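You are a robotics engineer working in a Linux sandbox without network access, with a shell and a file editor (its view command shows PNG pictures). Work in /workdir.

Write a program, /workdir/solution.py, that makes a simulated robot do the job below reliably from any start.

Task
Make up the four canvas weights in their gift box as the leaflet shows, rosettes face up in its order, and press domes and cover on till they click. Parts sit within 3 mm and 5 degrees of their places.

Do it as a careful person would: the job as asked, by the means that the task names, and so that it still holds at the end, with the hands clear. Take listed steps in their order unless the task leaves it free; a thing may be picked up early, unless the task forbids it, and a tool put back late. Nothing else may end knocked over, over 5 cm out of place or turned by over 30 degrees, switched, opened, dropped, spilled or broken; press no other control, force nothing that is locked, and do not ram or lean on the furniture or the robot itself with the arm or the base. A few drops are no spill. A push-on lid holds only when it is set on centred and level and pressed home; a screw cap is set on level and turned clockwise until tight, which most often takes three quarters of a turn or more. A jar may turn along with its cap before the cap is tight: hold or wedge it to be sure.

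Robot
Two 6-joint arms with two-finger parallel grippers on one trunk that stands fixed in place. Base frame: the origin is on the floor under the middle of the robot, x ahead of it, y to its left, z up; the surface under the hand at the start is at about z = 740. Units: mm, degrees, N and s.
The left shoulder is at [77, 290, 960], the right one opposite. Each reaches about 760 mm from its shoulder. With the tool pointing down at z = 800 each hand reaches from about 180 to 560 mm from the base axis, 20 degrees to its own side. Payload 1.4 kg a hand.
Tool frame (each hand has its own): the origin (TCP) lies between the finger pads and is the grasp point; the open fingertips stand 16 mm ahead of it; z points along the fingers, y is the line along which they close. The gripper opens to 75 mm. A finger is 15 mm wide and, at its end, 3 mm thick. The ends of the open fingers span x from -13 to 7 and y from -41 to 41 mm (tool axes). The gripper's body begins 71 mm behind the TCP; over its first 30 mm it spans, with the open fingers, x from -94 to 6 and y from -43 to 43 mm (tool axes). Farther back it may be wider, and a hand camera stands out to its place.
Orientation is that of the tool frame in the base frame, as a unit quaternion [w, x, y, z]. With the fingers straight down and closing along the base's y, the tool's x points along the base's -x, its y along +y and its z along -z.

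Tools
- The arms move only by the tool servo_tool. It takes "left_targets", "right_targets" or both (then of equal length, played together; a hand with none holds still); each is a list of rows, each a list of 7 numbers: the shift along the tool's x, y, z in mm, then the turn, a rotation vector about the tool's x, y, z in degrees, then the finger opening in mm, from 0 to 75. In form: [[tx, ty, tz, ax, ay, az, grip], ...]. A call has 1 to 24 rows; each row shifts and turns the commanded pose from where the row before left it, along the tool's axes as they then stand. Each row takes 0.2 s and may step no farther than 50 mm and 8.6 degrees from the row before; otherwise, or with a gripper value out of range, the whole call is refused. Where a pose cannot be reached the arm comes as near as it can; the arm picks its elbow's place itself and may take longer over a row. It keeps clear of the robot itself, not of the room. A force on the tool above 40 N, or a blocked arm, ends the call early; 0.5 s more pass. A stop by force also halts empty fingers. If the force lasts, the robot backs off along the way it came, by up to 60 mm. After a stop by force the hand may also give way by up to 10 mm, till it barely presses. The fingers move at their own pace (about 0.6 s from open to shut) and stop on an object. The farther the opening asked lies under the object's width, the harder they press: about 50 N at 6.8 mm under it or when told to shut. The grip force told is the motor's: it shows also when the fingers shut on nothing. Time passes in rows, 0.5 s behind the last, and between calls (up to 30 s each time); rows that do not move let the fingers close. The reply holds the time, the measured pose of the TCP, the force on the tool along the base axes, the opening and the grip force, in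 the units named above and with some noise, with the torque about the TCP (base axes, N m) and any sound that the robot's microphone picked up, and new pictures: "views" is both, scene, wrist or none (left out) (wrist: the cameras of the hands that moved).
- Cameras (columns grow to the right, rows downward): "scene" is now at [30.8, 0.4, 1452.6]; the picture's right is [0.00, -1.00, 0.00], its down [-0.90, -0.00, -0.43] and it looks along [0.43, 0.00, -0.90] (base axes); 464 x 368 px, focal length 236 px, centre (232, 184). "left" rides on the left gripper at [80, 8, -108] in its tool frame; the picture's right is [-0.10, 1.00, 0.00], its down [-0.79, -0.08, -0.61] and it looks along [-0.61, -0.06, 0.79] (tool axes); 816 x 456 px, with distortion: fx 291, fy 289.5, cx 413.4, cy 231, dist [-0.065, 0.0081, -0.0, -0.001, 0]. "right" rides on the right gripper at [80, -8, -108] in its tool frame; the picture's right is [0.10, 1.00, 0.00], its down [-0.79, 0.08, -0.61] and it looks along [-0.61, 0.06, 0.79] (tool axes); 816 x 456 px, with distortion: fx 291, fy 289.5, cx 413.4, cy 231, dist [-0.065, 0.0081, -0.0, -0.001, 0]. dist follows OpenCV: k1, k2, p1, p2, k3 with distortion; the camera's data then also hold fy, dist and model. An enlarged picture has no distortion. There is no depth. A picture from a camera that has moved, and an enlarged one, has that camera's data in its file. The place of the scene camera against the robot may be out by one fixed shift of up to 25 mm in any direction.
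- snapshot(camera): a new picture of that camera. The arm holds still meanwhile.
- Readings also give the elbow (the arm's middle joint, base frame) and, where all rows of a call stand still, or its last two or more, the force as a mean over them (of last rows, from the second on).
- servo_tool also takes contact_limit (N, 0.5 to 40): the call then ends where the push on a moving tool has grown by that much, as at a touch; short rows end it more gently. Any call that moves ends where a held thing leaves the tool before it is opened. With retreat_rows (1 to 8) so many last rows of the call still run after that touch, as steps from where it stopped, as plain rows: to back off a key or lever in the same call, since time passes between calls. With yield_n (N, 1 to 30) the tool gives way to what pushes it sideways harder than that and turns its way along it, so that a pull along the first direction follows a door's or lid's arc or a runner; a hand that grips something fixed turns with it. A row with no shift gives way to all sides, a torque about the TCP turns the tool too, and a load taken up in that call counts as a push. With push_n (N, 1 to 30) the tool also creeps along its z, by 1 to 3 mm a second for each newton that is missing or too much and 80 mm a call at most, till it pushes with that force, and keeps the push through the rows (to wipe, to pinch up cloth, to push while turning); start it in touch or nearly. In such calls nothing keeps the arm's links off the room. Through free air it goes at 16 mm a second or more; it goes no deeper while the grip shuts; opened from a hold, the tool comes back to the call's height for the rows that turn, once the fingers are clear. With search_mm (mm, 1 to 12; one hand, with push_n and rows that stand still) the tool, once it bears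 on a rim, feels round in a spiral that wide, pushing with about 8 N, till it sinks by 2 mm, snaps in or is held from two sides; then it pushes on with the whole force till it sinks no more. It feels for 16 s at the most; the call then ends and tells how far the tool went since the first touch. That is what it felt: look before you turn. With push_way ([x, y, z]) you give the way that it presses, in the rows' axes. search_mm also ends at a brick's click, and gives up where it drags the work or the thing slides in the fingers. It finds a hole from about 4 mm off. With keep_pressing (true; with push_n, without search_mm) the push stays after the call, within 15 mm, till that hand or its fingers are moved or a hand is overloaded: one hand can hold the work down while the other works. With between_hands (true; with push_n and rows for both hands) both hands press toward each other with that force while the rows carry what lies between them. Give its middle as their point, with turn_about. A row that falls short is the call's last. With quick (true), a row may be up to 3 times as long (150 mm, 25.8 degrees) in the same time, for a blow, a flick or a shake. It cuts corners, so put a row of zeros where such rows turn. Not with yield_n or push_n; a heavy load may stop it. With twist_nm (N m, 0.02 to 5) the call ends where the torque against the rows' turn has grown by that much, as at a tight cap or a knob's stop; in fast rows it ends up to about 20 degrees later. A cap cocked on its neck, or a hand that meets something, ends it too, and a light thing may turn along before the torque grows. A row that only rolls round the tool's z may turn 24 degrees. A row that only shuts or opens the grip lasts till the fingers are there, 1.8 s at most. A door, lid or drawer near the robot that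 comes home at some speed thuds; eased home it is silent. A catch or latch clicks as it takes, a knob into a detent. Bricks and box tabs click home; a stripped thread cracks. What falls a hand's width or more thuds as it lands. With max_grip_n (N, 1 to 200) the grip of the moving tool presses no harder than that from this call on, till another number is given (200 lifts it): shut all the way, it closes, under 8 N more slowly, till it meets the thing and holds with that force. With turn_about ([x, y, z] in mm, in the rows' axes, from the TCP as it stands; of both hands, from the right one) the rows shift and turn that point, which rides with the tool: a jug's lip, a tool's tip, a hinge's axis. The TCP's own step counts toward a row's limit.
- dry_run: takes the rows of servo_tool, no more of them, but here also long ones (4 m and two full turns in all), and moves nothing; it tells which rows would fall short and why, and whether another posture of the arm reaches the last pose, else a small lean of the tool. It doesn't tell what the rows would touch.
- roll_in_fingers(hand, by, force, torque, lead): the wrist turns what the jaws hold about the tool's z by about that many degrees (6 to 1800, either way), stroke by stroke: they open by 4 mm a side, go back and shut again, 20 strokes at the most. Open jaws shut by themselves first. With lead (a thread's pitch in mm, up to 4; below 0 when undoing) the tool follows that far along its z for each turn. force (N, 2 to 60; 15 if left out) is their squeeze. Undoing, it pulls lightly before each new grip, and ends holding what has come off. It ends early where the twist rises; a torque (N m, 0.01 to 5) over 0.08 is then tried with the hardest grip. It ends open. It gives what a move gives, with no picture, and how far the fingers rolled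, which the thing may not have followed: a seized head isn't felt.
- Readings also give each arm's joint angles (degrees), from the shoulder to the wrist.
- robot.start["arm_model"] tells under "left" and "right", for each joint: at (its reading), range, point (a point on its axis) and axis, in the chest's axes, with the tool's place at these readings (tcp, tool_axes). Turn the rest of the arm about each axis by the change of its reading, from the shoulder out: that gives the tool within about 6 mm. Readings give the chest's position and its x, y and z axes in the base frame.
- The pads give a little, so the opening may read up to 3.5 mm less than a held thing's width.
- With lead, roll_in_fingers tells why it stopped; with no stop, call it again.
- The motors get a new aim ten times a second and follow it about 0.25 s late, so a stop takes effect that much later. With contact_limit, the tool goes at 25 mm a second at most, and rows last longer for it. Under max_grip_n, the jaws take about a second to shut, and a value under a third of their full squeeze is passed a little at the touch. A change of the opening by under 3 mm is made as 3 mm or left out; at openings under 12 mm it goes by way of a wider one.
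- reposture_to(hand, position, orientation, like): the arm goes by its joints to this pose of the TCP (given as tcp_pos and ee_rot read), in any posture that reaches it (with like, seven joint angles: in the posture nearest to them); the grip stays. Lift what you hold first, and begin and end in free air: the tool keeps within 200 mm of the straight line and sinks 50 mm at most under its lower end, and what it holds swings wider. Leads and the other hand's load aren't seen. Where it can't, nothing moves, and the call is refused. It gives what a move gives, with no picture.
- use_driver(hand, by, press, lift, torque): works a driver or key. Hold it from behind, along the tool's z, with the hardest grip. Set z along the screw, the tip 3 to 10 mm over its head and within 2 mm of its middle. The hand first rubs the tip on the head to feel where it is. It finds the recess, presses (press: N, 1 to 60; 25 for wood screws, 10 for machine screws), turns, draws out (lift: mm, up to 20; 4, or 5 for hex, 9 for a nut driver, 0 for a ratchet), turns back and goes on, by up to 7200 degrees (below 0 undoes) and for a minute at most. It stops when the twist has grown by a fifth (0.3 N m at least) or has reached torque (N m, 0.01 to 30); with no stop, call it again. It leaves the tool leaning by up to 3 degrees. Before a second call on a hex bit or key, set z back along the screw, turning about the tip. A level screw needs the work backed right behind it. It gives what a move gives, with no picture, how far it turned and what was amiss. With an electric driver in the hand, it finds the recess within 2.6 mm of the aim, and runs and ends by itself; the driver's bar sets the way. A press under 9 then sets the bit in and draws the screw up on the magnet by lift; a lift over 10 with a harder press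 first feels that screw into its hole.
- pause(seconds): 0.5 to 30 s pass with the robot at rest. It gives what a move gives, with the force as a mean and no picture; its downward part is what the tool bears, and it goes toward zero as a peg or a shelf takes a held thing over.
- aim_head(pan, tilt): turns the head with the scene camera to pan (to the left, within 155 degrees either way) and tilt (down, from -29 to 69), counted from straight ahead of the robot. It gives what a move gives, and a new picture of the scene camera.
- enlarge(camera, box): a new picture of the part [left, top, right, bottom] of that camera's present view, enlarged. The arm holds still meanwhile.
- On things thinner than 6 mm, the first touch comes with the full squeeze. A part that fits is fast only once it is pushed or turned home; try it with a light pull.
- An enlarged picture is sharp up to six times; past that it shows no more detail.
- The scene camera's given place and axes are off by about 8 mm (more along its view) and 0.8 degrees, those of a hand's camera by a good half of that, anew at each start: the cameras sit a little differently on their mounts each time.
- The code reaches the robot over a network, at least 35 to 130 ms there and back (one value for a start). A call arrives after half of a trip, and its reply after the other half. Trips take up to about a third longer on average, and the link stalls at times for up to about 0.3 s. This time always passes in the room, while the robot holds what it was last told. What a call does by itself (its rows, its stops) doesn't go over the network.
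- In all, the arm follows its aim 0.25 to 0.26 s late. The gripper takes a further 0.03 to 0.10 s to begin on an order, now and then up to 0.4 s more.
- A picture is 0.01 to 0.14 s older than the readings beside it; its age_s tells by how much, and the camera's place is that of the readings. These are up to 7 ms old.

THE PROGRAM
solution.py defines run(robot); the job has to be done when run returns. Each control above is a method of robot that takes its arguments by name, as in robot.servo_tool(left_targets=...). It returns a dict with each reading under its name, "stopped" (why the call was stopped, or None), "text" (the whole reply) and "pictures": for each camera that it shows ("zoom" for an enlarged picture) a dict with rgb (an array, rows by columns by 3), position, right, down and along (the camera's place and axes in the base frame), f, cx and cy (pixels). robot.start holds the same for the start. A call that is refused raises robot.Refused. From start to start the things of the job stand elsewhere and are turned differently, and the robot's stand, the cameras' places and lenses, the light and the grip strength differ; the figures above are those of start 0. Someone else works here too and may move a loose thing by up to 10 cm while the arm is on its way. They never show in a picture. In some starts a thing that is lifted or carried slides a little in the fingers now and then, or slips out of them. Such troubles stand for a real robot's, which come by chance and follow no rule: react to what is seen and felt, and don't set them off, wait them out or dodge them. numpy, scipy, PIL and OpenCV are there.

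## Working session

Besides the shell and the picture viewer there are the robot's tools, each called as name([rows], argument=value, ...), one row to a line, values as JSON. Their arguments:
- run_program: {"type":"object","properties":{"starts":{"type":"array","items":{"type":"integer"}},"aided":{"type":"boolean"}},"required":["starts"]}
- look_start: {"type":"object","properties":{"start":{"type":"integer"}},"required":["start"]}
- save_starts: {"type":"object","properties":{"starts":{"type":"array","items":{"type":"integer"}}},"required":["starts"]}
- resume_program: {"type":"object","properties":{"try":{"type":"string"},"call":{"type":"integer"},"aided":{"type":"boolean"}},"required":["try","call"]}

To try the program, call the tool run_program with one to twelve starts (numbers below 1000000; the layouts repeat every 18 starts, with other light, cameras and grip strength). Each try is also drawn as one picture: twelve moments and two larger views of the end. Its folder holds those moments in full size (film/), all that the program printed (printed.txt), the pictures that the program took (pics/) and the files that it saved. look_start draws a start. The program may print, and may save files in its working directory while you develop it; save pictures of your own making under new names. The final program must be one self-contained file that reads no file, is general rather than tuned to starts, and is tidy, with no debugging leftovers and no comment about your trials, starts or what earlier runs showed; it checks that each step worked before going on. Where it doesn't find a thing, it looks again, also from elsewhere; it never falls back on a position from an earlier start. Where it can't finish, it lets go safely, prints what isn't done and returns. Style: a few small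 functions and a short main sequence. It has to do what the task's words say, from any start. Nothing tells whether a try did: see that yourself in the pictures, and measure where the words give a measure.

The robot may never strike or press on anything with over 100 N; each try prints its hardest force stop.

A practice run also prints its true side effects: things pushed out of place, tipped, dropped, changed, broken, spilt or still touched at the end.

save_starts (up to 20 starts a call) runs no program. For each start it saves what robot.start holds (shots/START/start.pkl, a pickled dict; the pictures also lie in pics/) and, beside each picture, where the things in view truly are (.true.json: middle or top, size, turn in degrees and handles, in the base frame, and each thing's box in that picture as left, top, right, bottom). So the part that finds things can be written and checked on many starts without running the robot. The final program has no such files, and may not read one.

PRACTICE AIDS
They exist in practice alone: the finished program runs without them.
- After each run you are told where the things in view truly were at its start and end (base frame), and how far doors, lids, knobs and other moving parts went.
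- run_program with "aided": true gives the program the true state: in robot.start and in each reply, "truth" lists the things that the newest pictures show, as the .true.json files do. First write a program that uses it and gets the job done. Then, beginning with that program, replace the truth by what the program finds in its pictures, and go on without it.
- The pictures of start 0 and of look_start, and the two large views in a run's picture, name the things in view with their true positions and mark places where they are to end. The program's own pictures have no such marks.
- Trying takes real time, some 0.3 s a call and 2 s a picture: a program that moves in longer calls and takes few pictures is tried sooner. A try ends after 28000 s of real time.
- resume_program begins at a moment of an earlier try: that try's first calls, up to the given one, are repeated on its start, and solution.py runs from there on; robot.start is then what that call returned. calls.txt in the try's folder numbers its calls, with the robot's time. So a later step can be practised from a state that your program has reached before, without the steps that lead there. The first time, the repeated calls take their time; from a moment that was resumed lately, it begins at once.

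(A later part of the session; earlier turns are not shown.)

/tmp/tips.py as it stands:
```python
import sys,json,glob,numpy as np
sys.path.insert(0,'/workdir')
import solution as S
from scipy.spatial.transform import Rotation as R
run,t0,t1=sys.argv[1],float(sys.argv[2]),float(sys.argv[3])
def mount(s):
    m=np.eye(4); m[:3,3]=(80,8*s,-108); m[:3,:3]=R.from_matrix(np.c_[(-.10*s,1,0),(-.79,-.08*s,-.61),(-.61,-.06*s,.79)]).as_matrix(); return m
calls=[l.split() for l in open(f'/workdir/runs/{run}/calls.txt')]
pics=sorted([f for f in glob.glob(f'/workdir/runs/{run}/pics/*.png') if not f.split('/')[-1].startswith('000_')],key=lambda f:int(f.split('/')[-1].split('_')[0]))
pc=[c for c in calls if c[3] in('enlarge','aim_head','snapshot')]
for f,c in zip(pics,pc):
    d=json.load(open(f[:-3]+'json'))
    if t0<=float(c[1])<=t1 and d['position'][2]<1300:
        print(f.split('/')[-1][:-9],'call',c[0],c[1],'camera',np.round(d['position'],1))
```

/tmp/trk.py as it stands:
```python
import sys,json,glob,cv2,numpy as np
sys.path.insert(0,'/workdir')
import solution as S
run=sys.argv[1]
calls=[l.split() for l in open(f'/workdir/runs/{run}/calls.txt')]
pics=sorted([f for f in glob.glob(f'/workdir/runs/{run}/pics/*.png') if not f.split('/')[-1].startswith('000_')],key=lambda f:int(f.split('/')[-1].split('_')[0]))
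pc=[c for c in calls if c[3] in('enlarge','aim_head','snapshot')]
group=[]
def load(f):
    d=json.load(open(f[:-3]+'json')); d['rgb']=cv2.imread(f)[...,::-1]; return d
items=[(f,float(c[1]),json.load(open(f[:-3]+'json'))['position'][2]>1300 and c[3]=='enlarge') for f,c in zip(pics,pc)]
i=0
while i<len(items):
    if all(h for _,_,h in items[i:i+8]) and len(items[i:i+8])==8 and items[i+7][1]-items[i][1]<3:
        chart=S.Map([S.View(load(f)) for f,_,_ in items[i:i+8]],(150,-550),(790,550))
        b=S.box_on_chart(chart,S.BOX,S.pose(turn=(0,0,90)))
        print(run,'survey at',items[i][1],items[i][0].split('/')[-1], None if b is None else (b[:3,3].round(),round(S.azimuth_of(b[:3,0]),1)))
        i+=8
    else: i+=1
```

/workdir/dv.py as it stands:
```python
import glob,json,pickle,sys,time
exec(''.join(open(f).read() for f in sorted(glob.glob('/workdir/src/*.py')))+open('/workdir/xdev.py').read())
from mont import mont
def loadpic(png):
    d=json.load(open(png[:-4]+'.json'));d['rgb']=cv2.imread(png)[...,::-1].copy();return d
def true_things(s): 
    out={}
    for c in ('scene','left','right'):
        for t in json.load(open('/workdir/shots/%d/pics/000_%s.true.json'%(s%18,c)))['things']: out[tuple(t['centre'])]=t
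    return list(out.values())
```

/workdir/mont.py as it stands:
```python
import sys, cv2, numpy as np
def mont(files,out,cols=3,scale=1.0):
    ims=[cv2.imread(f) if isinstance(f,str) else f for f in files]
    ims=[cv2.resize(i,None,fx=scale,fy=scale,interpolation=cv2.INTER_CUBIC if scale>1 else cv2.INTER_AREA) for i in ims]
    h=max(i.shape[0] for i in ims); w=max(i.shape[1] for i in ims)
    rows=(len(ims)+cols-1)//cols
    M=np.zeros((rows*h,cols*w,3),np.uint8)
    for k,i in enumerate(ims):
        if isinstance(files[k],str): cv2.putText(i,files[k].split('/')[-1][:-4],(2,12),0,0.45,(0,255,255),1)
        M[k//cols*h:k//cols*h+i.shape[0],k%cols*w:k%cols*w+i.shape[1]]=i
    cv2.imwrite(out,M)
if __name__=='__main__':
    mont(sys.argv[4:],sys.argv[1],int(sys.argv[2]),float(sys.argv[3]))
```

run_program(starts=[101,102,103,104,105,106,107,108,109,110,111,112])

```text
start 101: the program ran to its end; ended at 1204 s after 920 calls; force stops 0; side effects: none; picture: runs/064_start101/film.png
truly, at the start (base frame, mm): gift box base middle [437.0, -51.0, 748.0], turned -93.0 degrees; weight shell middle [252.0, -3.0, 750.0], turned 21.0 degrees; steel slug middle [647.0, 193.0, 746.0], turned 164.0 degrees; rosette disc middle [510.0, -315.0, 757.0], turned -96.0 degrees; weight shell middle [255.0, 230.0, 750.0], turned -13.0 degrees; steel slug middle [521.0, 140.0, 746.0], turned 77.0 degrees; rosette disc middle [447.0, -238.0, 757.0], turned -96.0 degrees; weight shell middle [415.0, 118.0, 750.0], turned -171.0 degrees; steel slug middle [254.0, 114.0, 746.0], turned 110.0 degrees; rosette disc middle [517.0, -245.0, 757.0], turned -96.0 degrees; weight shell middle [336.0, -11.0, 750.0], turned 112.0 degrees; steel slug middle [398.0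, 185.0, 746.0], turned -112.0 degrees; rosette disc middle [440.0, -308.0, 757.0], turned -96.0 degrees; gold-rimmed dome middle [324.0, -100.0, 749.0], turned 84.0 degrees; gold-rimmed dome middle [322.0, -202.0, 749.0], turned -174.0 degrees; gold-rimmed dome middle [546.0, -423.0, 749.0], turned -163.0 degrees
truly, at the end (base frame, mm): gift box base middle [437.0, -51.0, 748.0], turned -92.0 degrees; weight shell middle [435.0, -80.0, 760.0], turned 10.0 degrees; rosette disc middle [440.0, 32.0, 769.0], turned -160.0 degrees; weight shell middle [440.0, 32.0, 760.0], turned 77.0 degrees; steel slug middle [435.0, -80.0, 760.0], turned 53.0 degrees; rosette disc middle [438.0, -24.0, 769.0], turned -23.0 degrees; weight shell middle [438.0, -24.0, 760.0], turned -79.0 degrees; steel slug middle [433.0, -136.0, 760.0], turned 83.0 degrees; rosette disc middle [435.0, -80.0, 769.0], turned -54.0 degrees; weight shell middle [433.0, -136.0, 760.0], turned 90.0 degrees; steel slug middle [437.0, -23.0, 760.0], turned -27.0 degrees; rosette disc middle [433.0, -136.0, 769.0], turned -37.0 degrees; gold-rimmed dome middle [440.0, 32.0, 775.0], turned -21.0 degrees; gold-rimmed dome middle [438.0, -24.0, 775.0], turned -114.0 degrees; gold-rimmed dome middle [433.0, -136.0, 775.0], turned -107.0 degrees; gold-rimmed dome middle [435.0, -80.0, 775.0], turned -77.0 degrees
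The box is made up and closed.

start 102: the program ran to its end; ended at 1379 s after 1015 calls; force stops 0; side effects: none; picture: runs/064_start102/film.png
truly, at the start (base frame, mm): gift box base middle [395.0, 43.0, 748.0], turned -48.0 degrees; weight shell middle [304.0, 200.0, 750.0], turned 62.0 degrees; steel slug middle [642.0, 285.0, 746.0], turned 35.0 degrees; rosette disc middle [531.0, -231.0, 757.0], turned -90.0 degrees; weight shell middle [311.0, 277.0, 750.0], turned -83.0 degrees; steel slug middle [382.0, 192.0, 746.0], turned 8.0 degrees; rosette disc middle [460.0, -161.0, 757.0], turned -90.0 degrees; weight shell middle [579.0, 222.0, 750.0], turned 97.0 degrees; steel slug middle [582.0, 294.0, 746.0], turned -41.0 degrees; rosette disc middle [530.0, -161.0, 757.0], turned -90.0 degrees; weight shell middle [380.0, 288.0, 750.0], turned -96.0 degrees; steel slug middle [476.0, 234.0, 746.0], turned -147.0 degrees; rosette disc middle [461.0, -231.0, 757.0], turned -90.0 degrees; gold-rimmed dome middle [337.0, -319.0, 749.0], turned -92.0 degrees; gold-rimmed dome middle [366.0, -248.0, 749.0], turned -86.0 degrees; gold-rimmed dome middle [327.0, -173.0, 749.0], turned -131.0 degrees
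truly, at the end (base frame, mm): gift box base middle [393.0, 44.0, 748.0], turned -49.0 degrees; weight shell middle [449.0, -18.0, 760.0], turned 2.0 degrees; steel slug middle [375.0, 64.0, 760.0], turned -1.0 degrees; rosette disc middle [337.0, 107.0, 769.0], turned 2.0 degrees; weight shell middle [375.0, 65.0, 760.0], turned -116.0 degrees; steel slug middle [449.0, -18.0, 760.0], turned 0.0 degrees; rosette disc middle [374.0, 65.0, 769.0], turned -149.0 degrees; weight shell middle [411.0, 23.0, 760.0], turned 172.0 degrees; rosette disc middle [411.0, 23.0, 769.0], turned -41.0 degrees; weight shell middle [338.0, 107.0, 760.0], turned -131.0 degrees; steel slug middle [411.0, 23.0, 760.0], turned -170.0 degrees; rosette disc middle [448.0, -18.0, 769.0], turned -172.0 degrees; gold-rimmed dome middle [449.0, -18.0, 775.0], turned -141.0 degrees; gold-rimmed dome middle [375.0, 65.0, 775.0], turned -137.0 degrees; gold-rimmed dome middle [338.0, 107.0, 775.0], turned -175.0 degrees; gold-rimmed dome middle [411.0, 23.0, 775.0], turned -128.0 degrees
The box is made up and closed.

start 103: the program ran to its end; ended at 1371 s after 937 calls; force stops 0; side effects: none; picture: runs/064_start103/film.png
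truly, at the start (base frame, mm): gift box base middle [340.0, -67.0, 748.0], turned -88.0 degrees; weight shell middle [211.0, 152.0, 750.0], turned -82.0 degrees; steel slug middle [341.0, 183.0, 746.0], turned 94.0 degrees; rosette disc middle [377.0, -317.0, 757.0], turned -75.0 degrees; weight shell middle [363.0, 106.0, 750.0], turned 97.0 degrees; steel slug middle [531.0, 96.0, 746.0], turned -117.0 degrees; rosette disc middle [292.0, -267.0, 757.0], turned -75.0 degrees; weight shell middle [288.0, 104.0, 750.0], turned -18.0 degrees; steel slug middle [449.0, 217.0, 746.0], turned 141.0 degrees; rosette disc middle [359.0, -249.0, 757.0], turned -75.0 degrees; weight shell middle [248.0, 6.0, 750.0], turned 146.0 degrees; steel slug middle [435.0, 100.0, 746.0], turned 50.0 degrees; rosette disc middle [310.0, -335.0, 757.0], turned -75.0 degrees; gold-rimmed dome middle [246.0, -86.0, 749.0], turned 156.0 degrees; gold-rimmed dome middle [523.0, -277.0, 749.0], turned 71.0 degrees; gold-rimmed dome middle [204.0, -270.0, 749.0], turned -125.0 degrees
truly, at the end (base frame, mm): gift box base middle [339.0, -68.0, 748.0], turned -89.0 degrees; weight shell middle [337.0, 16.0, 760.0], turned -115.0 degrees; rosette disc middle [336.0, 16.0, 769.0], turned -21.0 degrees; weight shell middle [338.0, -41.0, 760.0], turned 85.0 degrees; rosette disc middle [338.0, -41.0, 769.0], turned 6.0 degrees; weight shell middle [339.0, -97.0, 760.0], turned -12.0 degrees; rosette disc middle [340.0, -97.0, 769.0], turned -31.0 degrees; weight shell middle [341.0, -153.0, 760.0], turned -111.0 degrees; rosette disc middle [341.0, -152.0, 769.0], turned -6.0 degrees; gold-rimmed dome middle [337.0, 16.0, 775.0], turned 174.0 degrees; gold-rimmed dome middle [339.0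, -97.0, 775.0], turned 121.0 degrees; gold-rimmed dome middle [338.0, -41.0, 775.0], turned 171.0 degrees; gold-rimmed dome middle [341.0, -153.0, 775.0], turned -157.0 degrees; box cover middle [339.0, -68.0, 769.0], turned 91.0 degrees; peg board middle [334.0, -292.0, 747.0], turned -75.0 degrees
The box is made up and closed.

start 104: the program ran to its end; ended at 1185 s after 892 calls; force stops 0; side effects: none; picture: runs/064_start104/film.png
truly, at the start (base frame, mm): gift box base middle [463.0, 42.0, 748.0], turned -86.0 degrees; weight shell middle [315.0, 225.0, 750.0], turned -114.0 degrees; steel slug middle [324.0, 69.0, 746.0], turned -19.0 degrees; rosette disc middle [569.0, -201.0, 757.0], turned -81.0 degrees; weight shell middle [694.0, 218.0, 750.0], turned 17.0 degrees; steel slug middle [404.0, 208.0, 746.0], turned -44.0 degrees; rosette disc middle [489.0, -143.0, 757.0], turned -81.0 degrees; weight shell middle [388.0, 79.0, 750.0], turned -90.0 degrees; steel slug middle [475.0, 257.0, 746.0], turned 89.0 degrees; rosette disc middle [558.0, -132.0, 757.0], turned -81.0 degrees; weight shell middle [338.0, -21.0, 750.0], turned 26.0 degrees; steel slug middle [395.0, 277.0, 746.0], turned -117.0 degrees; rosette disc middle [500.0, -212.0, 757.0], turned -81.0 degrees; gold-rimmed dome middle [441.0, -302.0, 749.0], turned 58.0 degrees; gold-rimmed dome middle [573.0, -337.0, 749.0], turned 135.0 degrees; gold-rimmed dome middle [343.0, -112.0, 749.0], turned 149.0 degrees
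truly, at the end (base frame, mm): gift box base middle [461.0, 42.0, 748.0], turned -87.0 degrees; weight shell middle [456.0, 127.0, 760.0], turned -167.0 degrees; steel slug middle [465.0, -41.0, 760.0], turned -117.0 degrees; rosette disc middle [456.0, 126.0, 769.0], turned -30.0 degrees; weight shell middle [459.0, 71.0, 760.0], turned -6.0 degrees; steel slug middle [463.0, 15.0, 760.0], turned 30.0 degrees; rosette disc middle [460.0, 71.0, 769.0], turned -38.0 degrees; weight shell middle [462.0, 15.0, 760.0], turned -12.0 degrees; steel slug middle [459.0, 71.0, 760.0], turned 51.0 degrees; rosette disc middle [462.0, 16.0, 769.0], turned -46.0 degrees; weight shell middle [466.0, -41.0, 760.0], turned -86.0 degrees; steel slug middle [457.0, 127.0, 760.0], turned -149.0 degrees; rosette disc middle [465.0, -41.0, 769.0], turned -135.0 degrees; gold-rimmed dome middle [462.0, 15.0, 775.0], turned -11.0 degrees; gold-rimmed dome middle [466.0, -41.0, 775.0], turned -158.0 degrees; gold-rimmed dome middle [456.0, 127.0, 775.0], turned 165.0 degrees
The box is made up and closed.

start 105: the program ran to its end; ended at 1238 s after 910 calls; force stops 0; side effects: none; picture: runs/064_start105/film.png
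truly, at the start (base frame, mm): gift box base middle [415.0, 11.0, 748.0], turned -92.0 degrees; weight shell middle [260.0, 212.0, 750.0], turned 125.0 degrees; steel slug middle [593.0, 257.0, 746.0], turned -149.0 degrees; rosette disc middle [565.0, -161.0, 757.0], turned -87.0 degrees; weight shell middle [322.0, 121.0, 750.0], turned -41.0 degrees; steel slug middle [277.0, 41.0, 746.0], turned -21.0 degrees; rosette disc middle [492.0, -95.0, 757.0], turned -87.0 degrees; weight shell middle [283.0, -28.0, 750.0], turned 59.0 degrees; steel slug middle [403.0, 191.0, 746.0], turned -62.0 degrees; rosette disc middle [562.0, -91.0, 757.0], turned -87.0 degrees; weight shell middle [422.0, 270.0, 750.0], turned -89.0 degrees; steel slug middle [286.0, 310.0, 746.0], turned -24.0 degrees; rosette disc middle [495.0, -165.0, 757.0], turned -87.0 degrees; gold-rimmed dome middle [456.0, -326.0, 749.0], turned -40.0 degrees; gold-rimmed dome middle [243.0, -271.0, 749.0], turned -101.0 degrees; gold-rimmed dome middle [370.0, -180.0, 749.0], turned -18.0 degrees
truly, at the end (base frame, mm): gift box base middle [415.0, 11.0, 748.0], turned -93.0 degrees; weight shell middle [416.0, 39.0, 760.0], turned 112.0 degrees; rosette disc middle [419.0, 95.0, 769.0], turned -55.0 degrees; weight shell middle [414.0, -17.0, 760.0], turned -124.0 degrees; steel slug middle [411.0, -73.0, 760.0], turned -33.0 degrees; rosette disc middle [416.0, 39.0, 769.0], turned -53.0 degrees; weight shell middle [411.0, -73.0, 760.0], turned 40.0 degrees; steel slug middle [413.0, -17.0, 760.0], turned -161.0 degrees; rosette disc middle [414.0, -17.0, 769.0], turned -71.0 degrees; weight shell middle [419.0, 95.0, 760.0], turned -160.0 degrees; steel slug middle [419.0, 95.0, 760.0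], turned -84.0 degrees; rosette disc middle [410.0, -74.0, 769.0], turned -102.0 degrees; gold-rimmed dome middle [411.0, -73.0, 775.0], turned 11.0 degrees; gold-rimmed dome middle [416.0, 39.0, 775.0], turned -80.0 degrees; gold-rimmed dome middle [419.0, 95.0, 775.0], turned 115.0 degrees; gold-rimmed dome middle [414.0, -17.0, 775.0], turned -32.0 degrees
The box is made up and closed.

start 106: the program ran to its end; ended at 1170 s after 833 calls; force stops 0; side effects: none; picture: runs/064_start106/film.png
truly, at the start (base frame, mm): gift box base middle [361.0, 135.0, 748.0], turned -86.0 degrees; weight shell middle [232.0, 191.0, 750.0], turned 22.0 degrees; steel slug middle [404.0, 323.0, 746.0], turned -16.0 degrees; rosette disc middle [475.0, -149.0, 757.0], turned -86.0 degrees; weight shell middle [214.0, 365.0, 750.0], turned 12.0 degrees; steel slug middle [468.0, 296.0, 746.0], turned -89.0 degrees; rosette disc middle [401.0, -84.0, 757.0], turned -86.0 degrees; weight shell middle [220.0, 272.0, 750.0], turned -22.0 degrees; steel slug middle [446.0, 390.0, 746.0], turned 165.0 degrees; rosette disc middle [470.0, -79.0, 757.0], turned -86.0 degrees; weight shell middle [304.0, 383.0, 750.0], turned 67.0 degrees; steel slug middle [569.0, 394.0, 746.0], turned 134.0 degrees; rosette disc middle [405.0, -154.0, 757.0], turned -86.0 degrees; gold-rimmed dome middle [241.0, 43.0, 749.0], turned 137.0 degrees; gold-rimmed dome middle [223.0, -67.0, 749.0], turned -24.0 degrees; gold-rimmed dome middle [307.0, -95.0, 749.0], turned -69.0 degrees
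truly, at the end (base frame, mm): gift box base middle [360.0, 136.0, 748.0], turned -86.0 degrees; weight shell middle [366.0, 52.0, 760.0], turned -43.0 degrees; steel slug middle [363.0, 108.0, 760.0], turned -69.0 degrees; rosette disc middle [354.0, 220.0, 769.0], turned -75.0 degrees; weight shell middle [358.0, 165.0, 760.0], turned -115.0 degrees; steel slug middle [367.0, 52.0, 760.0], turned -129.0 degrees; rosette disc middle [358.0, 165.0, 769.0], turned 16.0 degrees; weight shell middle [362.0, 109.0, 760.0], turned -149.0 degrees; steel slug middle [358.0, 165.0, 760.0], turned 114.0 degrees; rosette disc middle [362.0, 109.0, 769.0], turned 130.0 degrees; weight shell middle [354.0, 221.0, 760.0], turned 30.0 degrees; rosette disc middle [366.0, 53.0, 769.0], turned -14.0 degrees; gold-rimmed dome middle [354.0, 221.0, 775.0], turned 149.0 degrees; gold-rimmed dome middle [358.0, 165.0, 775.0], turned -100.0 degrees; gold-rimmed dome middle [362.0, 109.0, 775.0], turned -12.0 degrees; gold-rimmed dome middle [366.0, 52.0, 775.0], turned -17.0 degrees
The box is made up and closed.

start 107: the program ran to its end; ended at 1284 s after 969 calls; force stops 0; side effects: none; picture: runs/064_start107/film.png
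truly, at the start (base frame, mm): gift box base middle [413.0, 135.0, 748.0], turned 56.0 degrees; weight shell middle [380.0, 316.0, 750.0], turned 105.0 degrees; steel slug middle [500.0, 299.0, 746.0], turned -175.0 degrees; rosette disc middle [546.0, -123.0, 757.0], turned -86.0 degrees; weight shell middle [304.0, 354.0, 750.0], turned 175.0 degrees; steel slug middle [610.0, 418.0, 746.0], turned 12.0 degrees; rosette disc middle [471.0, -58.0, 757.0], turned -86.0 degrees; weight shell middle [610.0, 348.0, 750.0], turned 27.0 degrees; steel slug middle [574.0, 274.0, 746.0], turned -72.0 degrees; rosette disc middle [541.0, -53.0, 757.0], turned -86.0 degrees; weight shell middle [376.0, 404.0, 750.0], turned -102.0 degrees; steel slug middle [540.0, 368.0, 746.0], turned -124.0 degrees; rosette disc middle [476.0, -128.0, 757.0], turned -86.0 degrees; gold-rimmed dome middle [350.0, -265.0, 749.0], turned -126.0 degrees; gold-rimmed dome middle [642.0, -68.0, 749.0], turned 180.0 degrees; gold-rimmed dome middle [364.0, -72.0, 749.0], turned 84.0 degrees
truly, at the end (base frame, mm): gift box base middle [413.0, 135.0, 748.0], turned 56.0 degrees; weight shell middle [366.0, 66.0, 760.0], turned 66.0 degrees; steel slug middle [398.0, 112.0, 760.0], turned -128.0 degrees; rosette disc middle [366.0, 66.0, 769.0], turned -57.0 degrees; weight shell middle [429.0, 158.0, 760.0], turned -171.0 degrees; rosette disc middle [397.0, 113.0, 769.0], turned -67.0 degrees; weight shell middle [398.0, 113.0, 760.0], turned -66.0 degrees; steel slug middle [366.0, 65.0, 760.0], turned 104.0 degrees; rosette disc middle [429.0, 158.0, 769.0], turned -62.0 degrees; weight shell middle [460.0, 205.0, 760.0], turned -88.0 degrees; rosette disc middle [460.0, 205.0, 769.0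], turned -9.0 degrees; gold-rimmed dome middle [366.0, 66.0, 775.0], turned -22.0 degrees; gold-rimmed dome middle [460.0, 205.0, 775.0], turned -151.0 degrees; gold-rimmed dome middle [429.0, 158.0, 775.0], turned -111.0 degrees; gold-rimmed dome middle [398.0, 113.0, 775.0], turned -105.0 degrees; box cover middle [413.0, 135.0, 769.0], turned -124.0 degrees
The box is made up and closed.

start 108: the program ran to its end; ended at 1340 s after 969 calls; force stops 0; side effects: none; picture: runs/064_start108/film.png
truly, at the start (base frame, mm): gift box base middle [373.0, 23.0, 748.0], turned -92.0 degrees; weight shell middle [211.0, 226.0, 750.0], turned 2.0 degrees; steel slug middle [407.0, 199.0, 746.0], turned 107.0 degrees; rosette disc middle [454.0, -213.0, 757.0], turned -72.0 degrees; weight shell middle [229.0, 306.0, 750.0], turned 127.0 degrees; steel slug middle [230.0, 160.0, 746.0], turned -166.0 degrees; rosette disc middle [367.0, -167.0, 757.0], turned -72.0 degrees; weight shell middle [316.0, 301.0, 750.0], turned 116.0 degrees; steel slug middle [393.0, 264.0, 746.0], turned -174.0 degrees; rosette disc middle [433.0, -146.0, 757.0], turned -72.0 degrees; weight shell middle [228.0, 75.0, 750.0], turned 47.0 degrees; steel slug middle [316.0, 227.0, 746.0], turned -72.0 degrees; rosette disc middle [388.0, -234.0, 757.0], turned -72.0 degrees; gold-rimmed dome middle [251.0, -40.0, 749.0], turned 109.0 degrees; gold-rimmed dome middle [274.0, -165.0, 749.0], turned 102.0 degrees; gold-rimmed dome middle [394.0, -345.0, 749.0], turned -34.0 degrees
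truly, at the end (base frame, mm): gift box base middle [345.0, 76.0, 748.0], turned -92.0 degrees; weight shell middle [344.0, 48.0, 760.0], turned 88.0 degrees; steel slug middle [343.0, 48.0, 760.0], turned 49.0 degrees; rosette disc middle [347.0, 161.0, 769.0], turned -27.0 degrees; weight shell middle [347.0, 161.0, 760.0], turned -174.0 degrees; steel slug middle [342.0, -8.0, 760.0], turned -51.0 degrees; rosette disc middle [345.0, 105.0, 769.0], turned -151.0 degrees; weight shell middle [346.0, 105.0, 760.0], turned 22.0 degrees; steel slug middle [347.0, 161.0, 760.0], turned 133.0 degrees; rosette disc middle [344.0, 49.0, 769.0], turned -44.0 degrees; weight shell middle [342.0, -8.0, 760.0], turned 87.0 degrees; steel slug middle [345.0, 104.0, 760.0], turned -66.0 degrees; rosette disc middle [342.0, -8.0, 769.0], turned -40.0 degrees; gold-rimmed dome middle [347.0, 161.0, 775.0], turned 100.0 degrees; gold-rimmed dome middle [346.0, 105.0, 775.0], turned -22.0 degrees; gold-rimmed dome middle [342.0, -8.0, 775.0], turned 33.0 degrees
The box is made up and closed.

start 109: the program ran to its end; ended at 1911 s after 1010 calls; force stops 0; side effects: none; picture: runs/064_start109/film.png
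truly, at the start (base frame, mm): gift box base middle [536.0, -84.0, 748.0], turned -88.0 degrees; weight shell middle [557.0, 154.0, 750.0], turned 49.0 degrees; steel slug middle [658.0, 101.0, 746.0], turned -34.0 degrees; rosette disc middle [651.0, -354.0, 757.0], turned -99.0 degrees; weight shell middle [401.0, 164.0, 750.0], turned -78.0 degrees; steel slug middle [671.0, 189.0, 746.0], turned -20.0 degrees; rosette disc middle [594.0, -273.0, 757.0], turned -99.0 degrees; weight shell middle [473.0, 163.0, 750.0], turned -90.0 degrees; steel slug middle [358.0, 84.0, 746.0], turned -113.0 degrees; rosette disc middle [663.0, -285.0, 757.0], turned -99.0 degrees; weight shell middle [393.0, 13.0, 750.0], turned -68.0 degrees; steel slug middle [436.0, 102.0, 746.0], turned -95.0 degrees; rosette disc middle [582.0, -342.0, 757.0], turned -99.0 degrees; gold-rimmed dome middle [353.0, -91.0, 749.0], turned 27.0 degrees; gold-rimmed dome middle [368.0, -351.0, 749.0], turned -161.0 degrees; gold-rimmed dome middle [420.0, -227.0, 749.0], turned -160.0 degrees
truly, at the end (base frame, mm): gift box base middle [533.0, -84.0, 748.0], turned -88.0 degrees; weight shell middle [531.0, -56.0, 760.0], turned -14.0 degrees; steel slug middle [531.0, -56.0, 760.0], turned -55.0 degrees; rosette disc middle [651.0, -354.0, 757.0], turned -99.0 degrees; weight shell middle [529.0, 0.0, 760.0], turned -112.0 degrees; steel slug middle [529.0, 0.0, 760.0], turned -59.0 degrees; rosette disc middle [594.0, -273.0, 757.0], turned -99.0 degrees; weight shell middle [533.0, -111.0, 760.0], turned -82.0 degrees; steel slug middle [536.0, -168.0, 760.0], turned -121.0 degrees; rosette disc middle [663.0, -285.0, 757.0], turned -99.0 degrees; weight shell middle [536.0, -168.0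, 760.0], turned 141.0 degrees; steel slug middle [534.0, -111.0, 760.0], turned -90.0 degrees; rosette disc middle [582.0, -342.0, 757.0], turned -99.0 degrees; gold-rimmed dome middle [353.0, -91.0, 749.0], turned 27.0 degrees; gold-rimmed dome middle [368.0, -351.0, 749.0], turned -161.0 degrees; gold-rimmed dome middle [420.0, -227.0, 749.0], turned -160.0 degrees
Not done: discs, domes, cover (no red part is in sight).

start 110: the program ran to its end; ended at 1149 s after 843 calls; force stops 0; side effects: none; picture: runs/064_start110/film.png
truly, at the start (base frame, mm): gift box base middle [465.0, -37.0, 748.0], turned -87.0 degrees; weight shell middle [325.0, 123.0, 750.0], turned -173.0 degrees; steel slug middle [507.0, 169.0, 746.0], turned 161.0 degrees; rosette disc middle [494.0, -300.0, 757.0], turned -91.0 degrees; weight shell middle [313.0, 241.0, 750.0], turned 23.0 degrees; steel slug middle [617.0, 217.0, 746.0], turned 172.0 degrees; rosette disc middle [425.0, -229.0, 757.0], turned -91.0 degrees; weight shell middle [433.0, 168.0, 750.0], turned -5.0 degrees; steel slug middle [383.0, 264.0, 746.0], turned -152.0 degrees; rosette disc middle [495.0, -230.0, 757.0], turned -91.0 degrees; weight shell middle [349.0, -66.0, 750.0], turned 71.0 degrees; steel slug middle [564.0, 119.0, 746.0], turned -149.0 degrees; rosette disc middle [424.0, -299.0, 757.0], turned -91.0 degrees; gold-rimmed dome middle [345.0, 8.0, 749.0], turned -78.0 degrees; gold-rimmed dome middle [321.0, -283.0, 749.0], turned 133.0 degrees; gold-rimmed dome middle [430.0, -408.0, 749.0], turned -91.0 degrees
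truly, at the end (base frame, mm): gift box base middle [465.0, -37.0, 748.0], turned -87.0 degrees; weight shell middle [466.0, -65.0, 760.0], turned 177.0 degrees; steel slug middle [466.0, -65.0, 760.0], turned 136.0 degrees; rosette disc middle [461.0, 47.0, 769.0], turned -38.0 degrees; weight shell middle [460.0, 47.0, 760.0], turned 96.0 degrees; rosette disc middle [464.0, -9.0, 769.0], turned -173.0 degrees; weight shell middle [463.0, -9.0, 760.0], turned 83.0 degrees; steel slug middle [460.0, 46.0, 760.0], turned 110.0 degrees; rosette disc middle [466.0, -65.0, 769.0], turned -116.0 degrees; weight shell middle [470.0, -121.0, 760.0], turned 73.0 degrees; steel slug middle [470.0, -120.0, 760.0], turned 173.0 degrees; rosette disc middle [469.0, -121.0, 769.0], turned -24.0 degrees; gold-rimmed dome middle [460.0, 47.0, 775.0], turned -137.0 degrees; gold-rimmed dome middle [466.0, -65.0, 775.0], turned 68.0 degrees; gold-rimmed dome middle [470.0, -121.0, 775.0], turned 8.0 degrees; gold-rimmed dome middle [463.0, -9.0, 775.0], turned 28.0 degrees
The box is made up and closed.

start 111: the program ran to its end; ended at 1286 s after 983 calls; force stops 0; side effects: none; picture: runs/064_start111/film.png
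truly, at the start (base frame, mm): gift box base middle [455.0, 81.0, 748.0], turned -90.0 degrees; weight shell middle [362.0, 51.0, 750.0], turned 113.0 degrees; steel slug middle [550.0, 224.0, 746.0], turned 174.0 degrees; rosette disc middle [583.0, -202.0, 757.0], turned -82.0 degrees; weight shell middle [306.0, 308.0, 750.0], turned 125.0 degrees; steel slug middle [561.0, 291.0, 746.0], turned 78.0 degrees; rosette disc middle [503.0, -143.0, 757.0], turned -82.0 degrees; weight shell middle [414.0, 282.0, 750.0], turned -84.0 degrees; steel slug middle [498.0, 254.0, 746.0], turned 66.0 degrees; rosette disc middle [573.0, -133.0, 757.0], turned -82.0 degrees; weight shell middle [391.0, 357.0, 750.0], turned 144.0 degrees; steel slug middle [533.0, 367.0, 746.0], turned -168.0 degrees; rosette disc middle [513.0, -212.0, 757.0], turned -82.0 degrees; gold-rimmed dome middle [417.0, -314.0, 749.0], turned 21.0 degrees; gold-rimmed dome middle [414.0, -104.0, 749.0], turned 56.0 degrees; gold-rimmed dome middle [359.0, 139.0, 749.0], turned -82.0 degrees
truly, at the end (base frame, mm): gift box base middle [455.0, 82.0, 748.0], turned -90.0 degrees; weight shell middle [455.0, -2.0, 760.0], turned -139.0 degrees; steel slug middle [455.0, -2.0, 760.0], turned 148.0 degrees; rosette disc middle [455.0, 166.0, 769.0], turned -27.0 degrees; weight shell middle [455.0, 110.0, 760.0], turned 33.0 degrees; steel slug middle [455.0, 110.0, 760.0], turned 36.0 degrees; rosette disc middle [455.0, 110.0, 769.0], turned -40.0 degrees; weight shell middle [455.0, 54.0, 760.0], turned -174.0 degrees; steel slug middle [454.0, 55.0, 760.0], turned -20.0 degrees; rosette disc middle [455.0, 55.0, 769.0], turned -44.0 degrees; weight shell middle [455.0, 166.0, 760.0],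 turned 55.0 degrees; rosette disc middle [455.0, -2.0, 769.0], turned -40.0 degrees; gold-rimmed dome middle [455.0, -2.0, 775.0], turned 74.0 degrees; gold-rimmed dome middle [455.0, 54.0, 775.0], turned 99.0 degrees; gold-rimmed dome middle [455.0, 166.0, 775.0], turned -132.0 degrees; gold-rimmed dome middle [455.0, 110.0, 775.0], turned 151.0 degrees
The box is made up and closed.

start 112: the program ran to its end; ended at 1182 s after 856 calls; force stops 0; side effects: none; picture: runs/064_start112/film.png
truly, at the start (base frame, mm): gift box base middle [495.0, 144.0, 748.0], turned -92.0 degrees; weight shell middle [421.0, 441.0, 750.0], turned 168.0 degrees; steel slug middle [378.0, 53.0, 746.0], turned -173.0 degrees; rosette disc middle [594.0, -101.0, 757.0], turned -80.0 degrees; weight shell middle [395.0, 212.0, 750.0], turned 70.0 degrees; steel slug middle [532.0, 398.0, 746.0], turned 175.0 degrees; rosette disc middle [513.0, -43.0, 757.0], turned -80.0 degrees; weight shell middle [372.0, 126.0, 750.0], turned -156.0 degrees; steel slug middle [459.0, 352.0, 746.0], turned 156.0 degrees; rosette disc middle [582.0, -32.0, 757.0], turned -80.0 degrees; weight shell middle [582.0, 302.0, 750.0], turned -38.0 degrees; steel slug middle [609.0, 386.0, 746.0], turned 98.0 degrees; rosette disc middle [525.0, -112.0, 757.0], turned -80.0 degrees; gold-rimmed dome middle [351.0, -66.0, 749.0], turned -53.0 degrees; gold-rimmed dome middle [569.0, -219.0, 749.0], turned -4.0 degrees; gold-rimmed dome middle [412.0, -297.0, 749.0], turned -8.0 degrees
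truly, at the end (base frame, mm): gift box base middle [495.0, 144.0, 748.0], turned -92.0 degrees; weight shell middle [498.0, 228.0, 760.0], turned 47.0 degrees; steel slug middle [493.0, 60.0, 760.0], turned 88.0 degrees; rosette disc middle [498.0, 229.0, 769.0], turned 16.0 degrees; weight shell middle [494.0, 116.0, 760.0], turned -31.0 degrees; steel slug middle [498.0, 229.0, 760.0], turned 4.0 degrees; rosette disc middle [495.0, 172.0, 769.0], turned -106.0 degrees; weight shell middle [493.0, 60.0, 760.0], turned 98.0 degrees; steel slug middle [495.0, 116.0, 760.0], turned -145.0 degrees; rosette disc middle [494.0, 116.0, 769.0], turned -63.0 degrees; weight shell middle [496.0, 172.0, 760.0], turned -100.0 degrees; rosette disc middle [493.0, 60.0, 769.0], turned -47.0 degrees; gold-rimmed dome middle [498.0, 228.0, 775.0], turned -148.0 degrees; gold-rimmed dome middle [494.0, 116.0, 775.0], turned 61.0 degrees; gold-rimmed dome middle [493.0, 60.0, 775.0], turned -58.0 degrees; gold-rimmed dome middle [496.0, 172.0, 775.0], turned 108.0 degrees
The box is made up and closed.
```

```bash
cd /workdir; md5sum solution.py tmp/final_061.py; ls runs | tail -14; cat runs/064_start109/printed.txt; python3 /tmp/trk.py 064_start109; python3 /tmp/trk.py 064_start108; python3 /tmp/tips.py 064_start109 560 1000
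```

```text
72210e1f81ae5820cb382d080f5c148e  solution.py
72210e1f81ae5820cb382d080f5c148e  tmp/final_061.py
062_start96
063_start93
064_start101
064_start102
064_start103
064_start104
064_start105
064_start106
064_start107
064_start108
064_start109
064_start110
064_start111
064_start112
Not done: discs, domes, cover (no red part is in sight).
064_start109 survey at 12.5 008_zoom.png (array([546., -67., 775.]), np.float64(92.4))
064_start109 survey at 87.6 060_zoom.png (array([546., -67., 775.]), np.float64(92.4))
064_start109 survey at 122.0 079_zoom.png (array([546., -67., 775.]), np.float64(92.4))
064_start109 survey at 174.5 112_zoom.png (array([546., -67., 775.]), np.float64(92.4))
064_start109 survey at 732.3 529_zoom.png (array([542., -67., 775.]), np.float64(92.7))
064_start109 survey at 748.4 537_zoom.png (array([542., -67., 775.]), np.float64(92.7))
064_start109 survey at 792.3 555_zoom.png (array([542., -67., 775.]), np.float64(92.7))
064_start109 survey at 853.1 587_zoom.png (array([542., -67., 775.]), np.float64(92.7))
064_start109 survey at 895.5 603_zoom.png (array([542., -67., 775.]), np.float64(92.7))
064_start109 survey at 957.0 634_zoom.png (array([542., -67., 775.]), np.float64(92.6))
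064_start109 survey at 998.5 651_zoom.png (array([542., -67., 775.]), np.float64(92.7))
064_start109 survey at 1056.6 682_zoom.png (array([542., -67., 775.]), np.float64(92.7))
064_start109 survey at 1097.5 699_zoom.png (array([542., -67., 775.]), np.float64(92.7))
064_start109 survey at 1156.1 730_zoom.png (array([542., -67., 775.]), np.float64(92.7))
064_start109 survey at 1198.7 746_zoom.png (array([542., -67., 775.]), np.float64(92.7))
064_start109 survey at 1260.9 777_zoom.png (array([542., -67., 775.]), np.float64(92.7))
064_start109 survey at 1303.0 794_zoom.png (array([542., -67., 775.]), np.float64(92.7))
064_start109 survey at 1363.6 825_zoom.png (array([542., -67., 775.]), np.float64(92.7))
064_start109 survey at 1404.6 841_zoom.png (array([542., -67., 775.]), np.float64(92.6))
064_start109 survey at 1459.3 868_zoom.png (array([542., -67., 775.]), np.float64(92.7))
064_start109 survey at 1501.0 885_zoom.png (array([542., -67., 775.]), np.float64(92.7))
064_start109 survey at 1555.6 911_zoom.png (array([542., -67., 775.]), np.float64(92.7))
064_start109 survey at 1596.4 928_zoom.png (array([542., -67., 775.]), np.float64(92.7))
064_start109 survey at 1649.8 954_zoom.png (array([542., -67., 775.]), np.float64(92.7))
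064_start109 survey at 1690.0 971_zoom.png (array([542., -67., 775.]), np.float64(92.7))
064_start109 survey at 1743.9 997_zoom.png (array([542., -67., 775.]), np.float64(92.7))
064_start109 survey at 1786.8 1014_zoom.png (array([542., -67., 775.]), np.float64(92.7))
064_start109 survey at 1828.9 1035_zoom.png (array([544., -67., 779.]), np.float64(92.5))
064_start109 survey at 1870.0 1052_zoom.png (array([542., -67., 775.]), np.float64(92.7))
064_start108 survey at 12.1 008_zoom.png (array([369.,  18., 757.]), np.float64(87.7))
064_start108 survey at 96.0 071_zoom.png (array([343.,  73., 757.]), np.float64(88.0))
064_start108 survey at 99.2 080_zoom.png (array([343.,  73., 757.]), np.float64(88.0))
064_start108 survey at 179.9 140_zoom.png (array([343.,  73., 756.]), np.float64(88.0))
064_start108 survey at 354.1 285_zoom.png (array([343.,  73., 756.]), np.float64(88.0))
064_start108 survey at 1186.8 939_zoom.png (array([341.,  72., 759.]), np.float64(88.1))
412 call 372 564.0 camera [489.4  80.5 811.5]
417 call 377 575.3 camera [455.8  61.  841.5]
425 call 384 598.6 camera [355.8   7.2 858.8]
432 call 391 605.3 camera [363.4  11.2 835. ]
436 call 395 609.9 camera [362.    9.5 845.5]
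439 call 398 614.5 camera [ 468.6 -214.2  874.4]
451 call 409 626.4 camera [ 469.2 -208.8  861.7]
462 call 420 638.3 camera [ 469.2 -206.6  863. ]
469 call 426 649.8 camera [522.  -35.  915.7]
473 call 430 662.3 camera [299.   -6.8 875.7]
480 call 437 669.0 camera [306.5   1.1 854.7]
484 call 441 673.7 camera [3.071e+02 3.000e-01 8.659e+02]
487 call 444 679.0 camera [ 473.9 -246.9  890. ]
498 call 454 690.2 camera [ 474.3 -244.   880.8]
508 call 464 700.9 camera [ 474.4 -243.2  882.8]
519 call 475 712.6 camera [ 474.3 -242.9  881.6]
525 call 480 722.5 camera [506.6 -97.5 914.8]
551 call 505 778.1 camera [ 478.9 -119.1  865. ]
567 call 520 814.6 camera [243.1 128.5 920.1]
570 call 523 820.4 camera [432.6 350.6 919.8]
573 call 526 825.1 camera [431.9 144.  926.8]
579_ call 532 840.4 camera [ 243.4 -125.3  919.9]
582_ call 535 846.1 camera [ 428.  -347.5  920.4]
583 call 536 846.4 camera [ 428.  -347.6  920.3]
599 call 551 881.0 camera [ 478.4 -114.8  866.8]
615 call 566 918.5 camera [240.8 128.7 918.7]
618 call 569 924.2 camera [431.2 350.6 920.4]
621 call 572 928.9 camera [430.8 143.4 927. ]
627_ call 578 944.2 camera [ 244.3 -124.3  921.6]
630_ call 581 949.9 camera [ 428.4 -349.1  922.2]
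631 call 582 950.3 camera [ 428.4 -349.1  922.2]
647 call 597 984.2 camera [ 477.4 -118.4  862.4]
```

View /workdir/runs/064_start109/film.png

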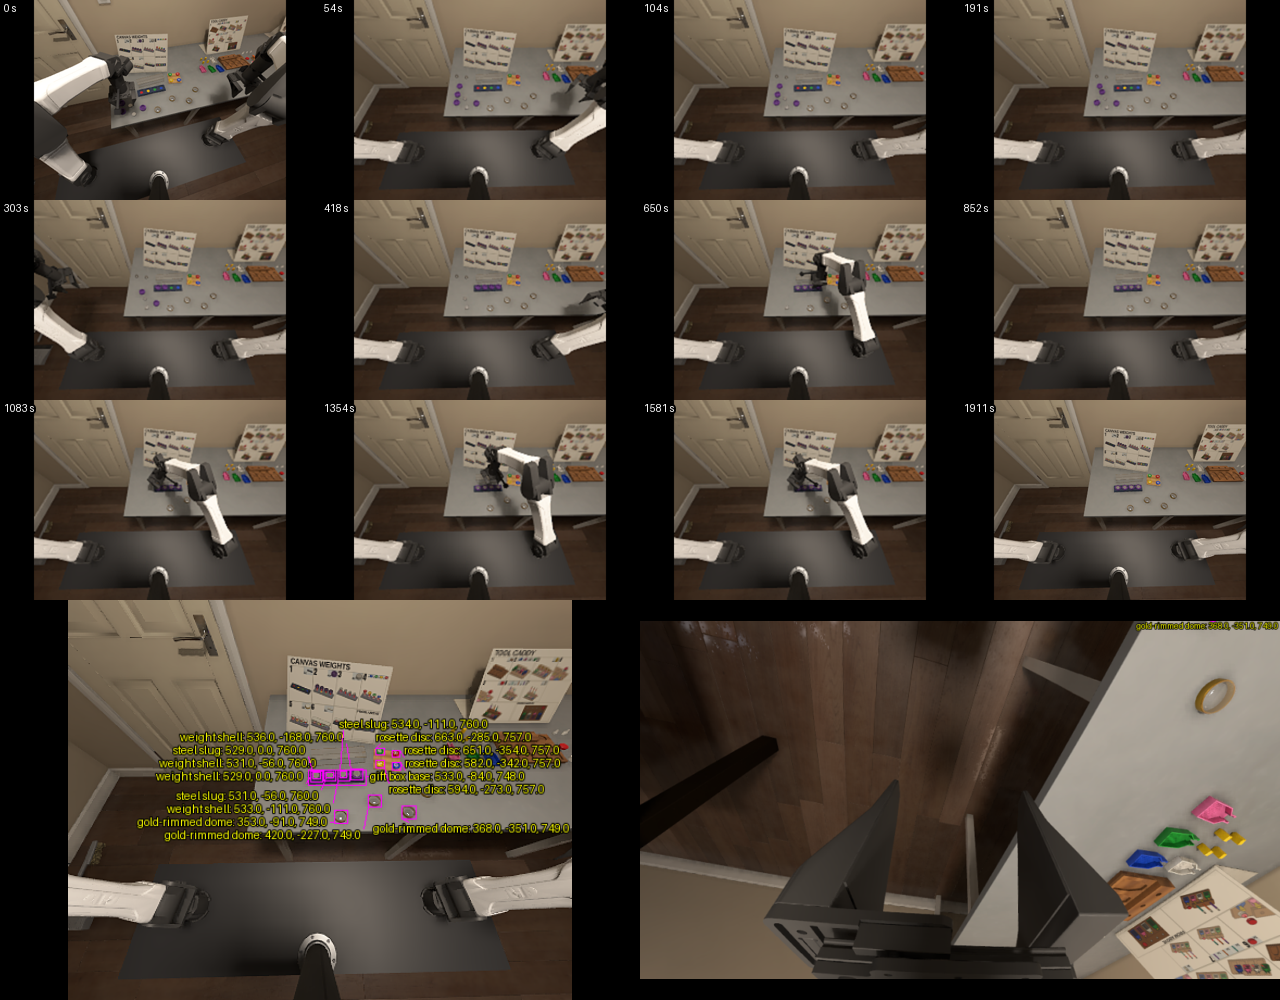

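```bash
cd /workdir; awk '$2>715 && $2<800' runs/064_start109/calls.txt | head -40; cat m_plan2.py | head -60; cat build.sh; cat xdev.py | head -60; ls src shots | head -50
```

```text
477 716.2 s servo_tool
478 721.5 s servo_tool
479 722.3 s reposture_to
480 722.5 s enlarge
481 729.6 s servo_tool
482 731.3 s servo_tool
483 732.1 s reposture_to
484 732.3 s enlarge
485 732.4 s enlarge
486 732.6 s enlarge
487 732.7 s enlarge
488 732.8 s enlarge
489 733.0 s enlarge
490 733.1 s enlarge
491 733.3 s enlarge
492 748.4 s enlarge
493 750.2 s enlarge
494 750.3 s enlarge
495 750.5 s enlarge
496 750.6 s enlarge
497 750.8 s enlarge
498 750.9 s enlarge
499 751.0 s enlarge
500 751.2 s enlarge
501 765.9 s enlarge
502 773.2 s servo_tool
503 777.1 s servo_tool
504 777.9 s reposture_to
505 778.1 s enlarge
506 787.4 s servo_tool
507 791.3 s servo_tool
508 792.1 s reposture_to
509 792.3 s enlarge
510 792.4 s enlarge
511 792.6 s enlarge
512 792.7 s enlarge
513 792.9 s enlarge
514 793.0 s enlarge
515 793.1 s enlarge
516 793.3 s enlarge
from dv import *
from multiprocessing import Pool
class R: start=pickle.load(open('shots/15/start.pkl','rb'))
arms=[Arm(R,'left'),Arm(R,'right')]
def one(s):
    t0=time.time();th=true_things(s)
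    tb=Table.__new__(Table);tb.placed=[];tb.leaflet=None;tb.loose=[]
    t=[t for t in th if 'box' in t['name']][0];tb.box=pose([*t['centre'][:2],TABLE],UP*t['yaw']);k=0
    for t in th:
        n=[n for n in ('shell','slug','disc','dome') if n in t['name']]
        if n:
            n=n[0]
            if n=='disc': n=COLOURS[k%4];k+=1
            tb.loose.append(Part(n,pose([*t['centre'][:2],TABLE+14*(n in COLOURS)])))
    out='%2d box %s|'%(s,tb.box[:2,3])
    for stage in ('shell','slug','disc','dome'):
        for k in range(4):
            name=COLOURS[k] if stage=='disc' else stage;g=tb.over_seat(name,POCKETS[k])
            parts=sorted(tb.lying(name),key=lambda p:p.T[1,3])
            if not parts: continue
            rank=sum(tb.over_seat(name,x)[1]<g[1] for x in POCKETS if x>POCKETS[k]);p=parts[min(rank,len(parts)-1)]
            pl=tb.plan(arms,p,g,relay=15)
            out+=' %s'%('X' if pl[0]==np.inf else '%s%d:%.0f'%(pl[1].side[0],pl[2],pl[0]));tb.loose.remove(p);tb.placed.append(Part(name,tb.seat(name,POCKETS[k])))
        out+=' |'
    return out+'%.0fs'%(time.time()-t0)
for o in Pool(4).map(one,range(18)): print(o)
#!/bin/bash
# ./build.sh [extra files] -> dev build ; ./build.sh final -> stripped
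cd /workdir
if [ "$1" = final ]; then cat src/*.py | grep -v '#D$' > solution.py; else cat src/*.py "$@" > solution.py; fi
python3 -c "import ast;ast.parse(open('/workdir/solution.py').read())"

import pickle
np.set_printoptions(precision=1,suppress=True,linewidth=200)
NSAVE=[0];DEV={};LINE=[];LOG=open('log.txt','a') if __name__!='dv' else None
TRACE=open('trace.txt','a') if LOG else None
def fmt(v):
    if isinstance(v,np.ndarray): return '['+' '.join('%.1f'%x for x in v.ravel())+']'
    if isinstance(v,(float,np.floating)): return '%.2f'%v
    return str(v)[:150]
def note(*a,end=False,**k):
    LINE.extend([fmt(x) for x in a]+['%s=%s'%(n,fmt(v)) for n,v in k.items()])
    if end:
        if LOG: LOG.write('%d| '%NSAVE[0]+' '.join(LINE)+'\n');LOG.flush()
        else: print(' '.join(LINE))
        LINE.clear()
def show(view,items,name,others=()):
    im=cv2.cvtColor(view.image.clip(0,255).astype(np.uint8),cv2.COLOR_RGB2BGR);NSAVE[0]+=1
    if not LOG: return
    pickle.dump(dict(view={k:v for k,v in view.__dict__.items() if k not in('image','free')},rgb=cv2.imencode('.jpg',im,[1,96])[1],free=cv2.imencode('.png',view.free.astype(np.uint8))[1],T=[T for _,T in items],others=[T for _,T in others]),open('v%03d_%s.pkl'%(NSAVE[0],name),'wb'))
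    for k,(shape,T) in enumerate(items):
        _,u,_=outline(view,shape,T,[o for j,o in enumerate(items) if j!=k]+list(others))
        for q in u: cv2.circle(im,(int(q[0]*16),int(q[1]*16)),10,[(0,255,0),(0,255,255),(255,255,0)][k%3],-1,cv2.LINE_AA,4)
    cv2.imwrite('v%03d_%s.jpg'%(NSAVE[0],name),im)
def loadview(f):
    d=pickle.load(open(f,'rb'));v=View.__new__(View);v.__dict__.update(d['view']);v.image=cv2.imdecode(d['rgb'],1)[...,::-1].astype(np.float32);v.free=cv2.imdecode(d['free'],0).astype(np.float32);return v,d['T'],d['others']
def extra(r): return {q[:25]:v for q,v in r.items() if not q.startswith(('left_','right_','chest','head','arm_model')) and 'joints allow' not in q and 'stops so far' not in q and q not in('text','truth','pictures','time') and v is not None}
class Counted:
    def __init__(s,robot,n=0): s.r=robot;s.n=n;s.start=robot.start;s.Refused=robot.Refused
    def __getattr__(s,k):
        def f(**a):
            s.n+=1;r=getattr(s.r,k)(**a)
            for h in ('left','right'):
                if a.get('hand')==h: a[h+'_targets']=[[-1]*7]
                if h+'_targets' in a: TRACE.write('%d v%d %s rows%d g%.0f %s F%s w%.1f gf%.0f q%s %s\n'%(s.n,NSAVE[0],h[0],len(a[h+'_targets']),a[h+'_targets'][-1][6],r[h+'_tcp_pos'],r[h+'_force'],r[h+'_grip_width'],r[h+'_gripper_force'],r[h+'_joint angles'],extra(r) or ''));TRACE.flush()
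            return r
        return f
def checkpoint(job,label=''):
    t=job.table;n=t.robot.n
    d=dict(n=n,arms=[{k:v for k,v in a.__dict__.items() if k not in('robot','reply')} for a in job.arms],order=job.order,head=t.head.__dict__,
      table={k:v for k,v in t.__dict__.items() if k not in('robot','head','chart','loose','placed')},loose=[(p.name,p.T) for p in t.loose],placed=[(p.name,p.T) for p in t.placed])
    pickle.dump(d,open('ck%04d_%s.pkl'%(n,label),'wb'))
def restore(robot,f):
    d=pickle.load(open(f,'rb'));robot=Counted(robot,d['n']);job=Job.__new__(Job);job.arms=[];job.order=d['order'];job.robot=robot;job.load=None;job.heard=0
    for s in d['arms']: a=Arm.__new__(Arm);a.__dict__.update(s);a.robot=robot;a.snaps=0;a.shunned=[];a.reply=robot.start;a.first_read=s['first_read'] if 'first_read' in s else inv(s['lens_to_tool']);job.arms.append(a)
    t=job.table=Table.__new__(Table);t.__dict__.update(d['table']);t.robot=robot;t.head=View.__new__(View);t.head.__dict__.update(d['head']);t.chart=None;t.blanks=[];t.vacated=[]
    t.loose=[Part(*p) for p in d['loose']];t.placed=[Part(*p) for p in d['placed']];return job
shots:
0
1
10
11
12
13
14
15
16
17
2
3
4
5
6
7
8
9

src:
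a_geometry.py
b_shapes.py
c_views.py
d_arm.py
e_find.py
f_table.py
g_job.py
h_load.py
i_round.py
j_cover.py
k_main.py
```

```bash
cd /workdir; P=runs/064_start109/pics; python3 mont.py /tmp/m.jpg 3 0.7 $P/533_zoom.png $P/534_zoom.png $P/551_zoom.png $P/582_right.png $P/583_zoom.png $P/579_right.png
```

```text
(no output)
```

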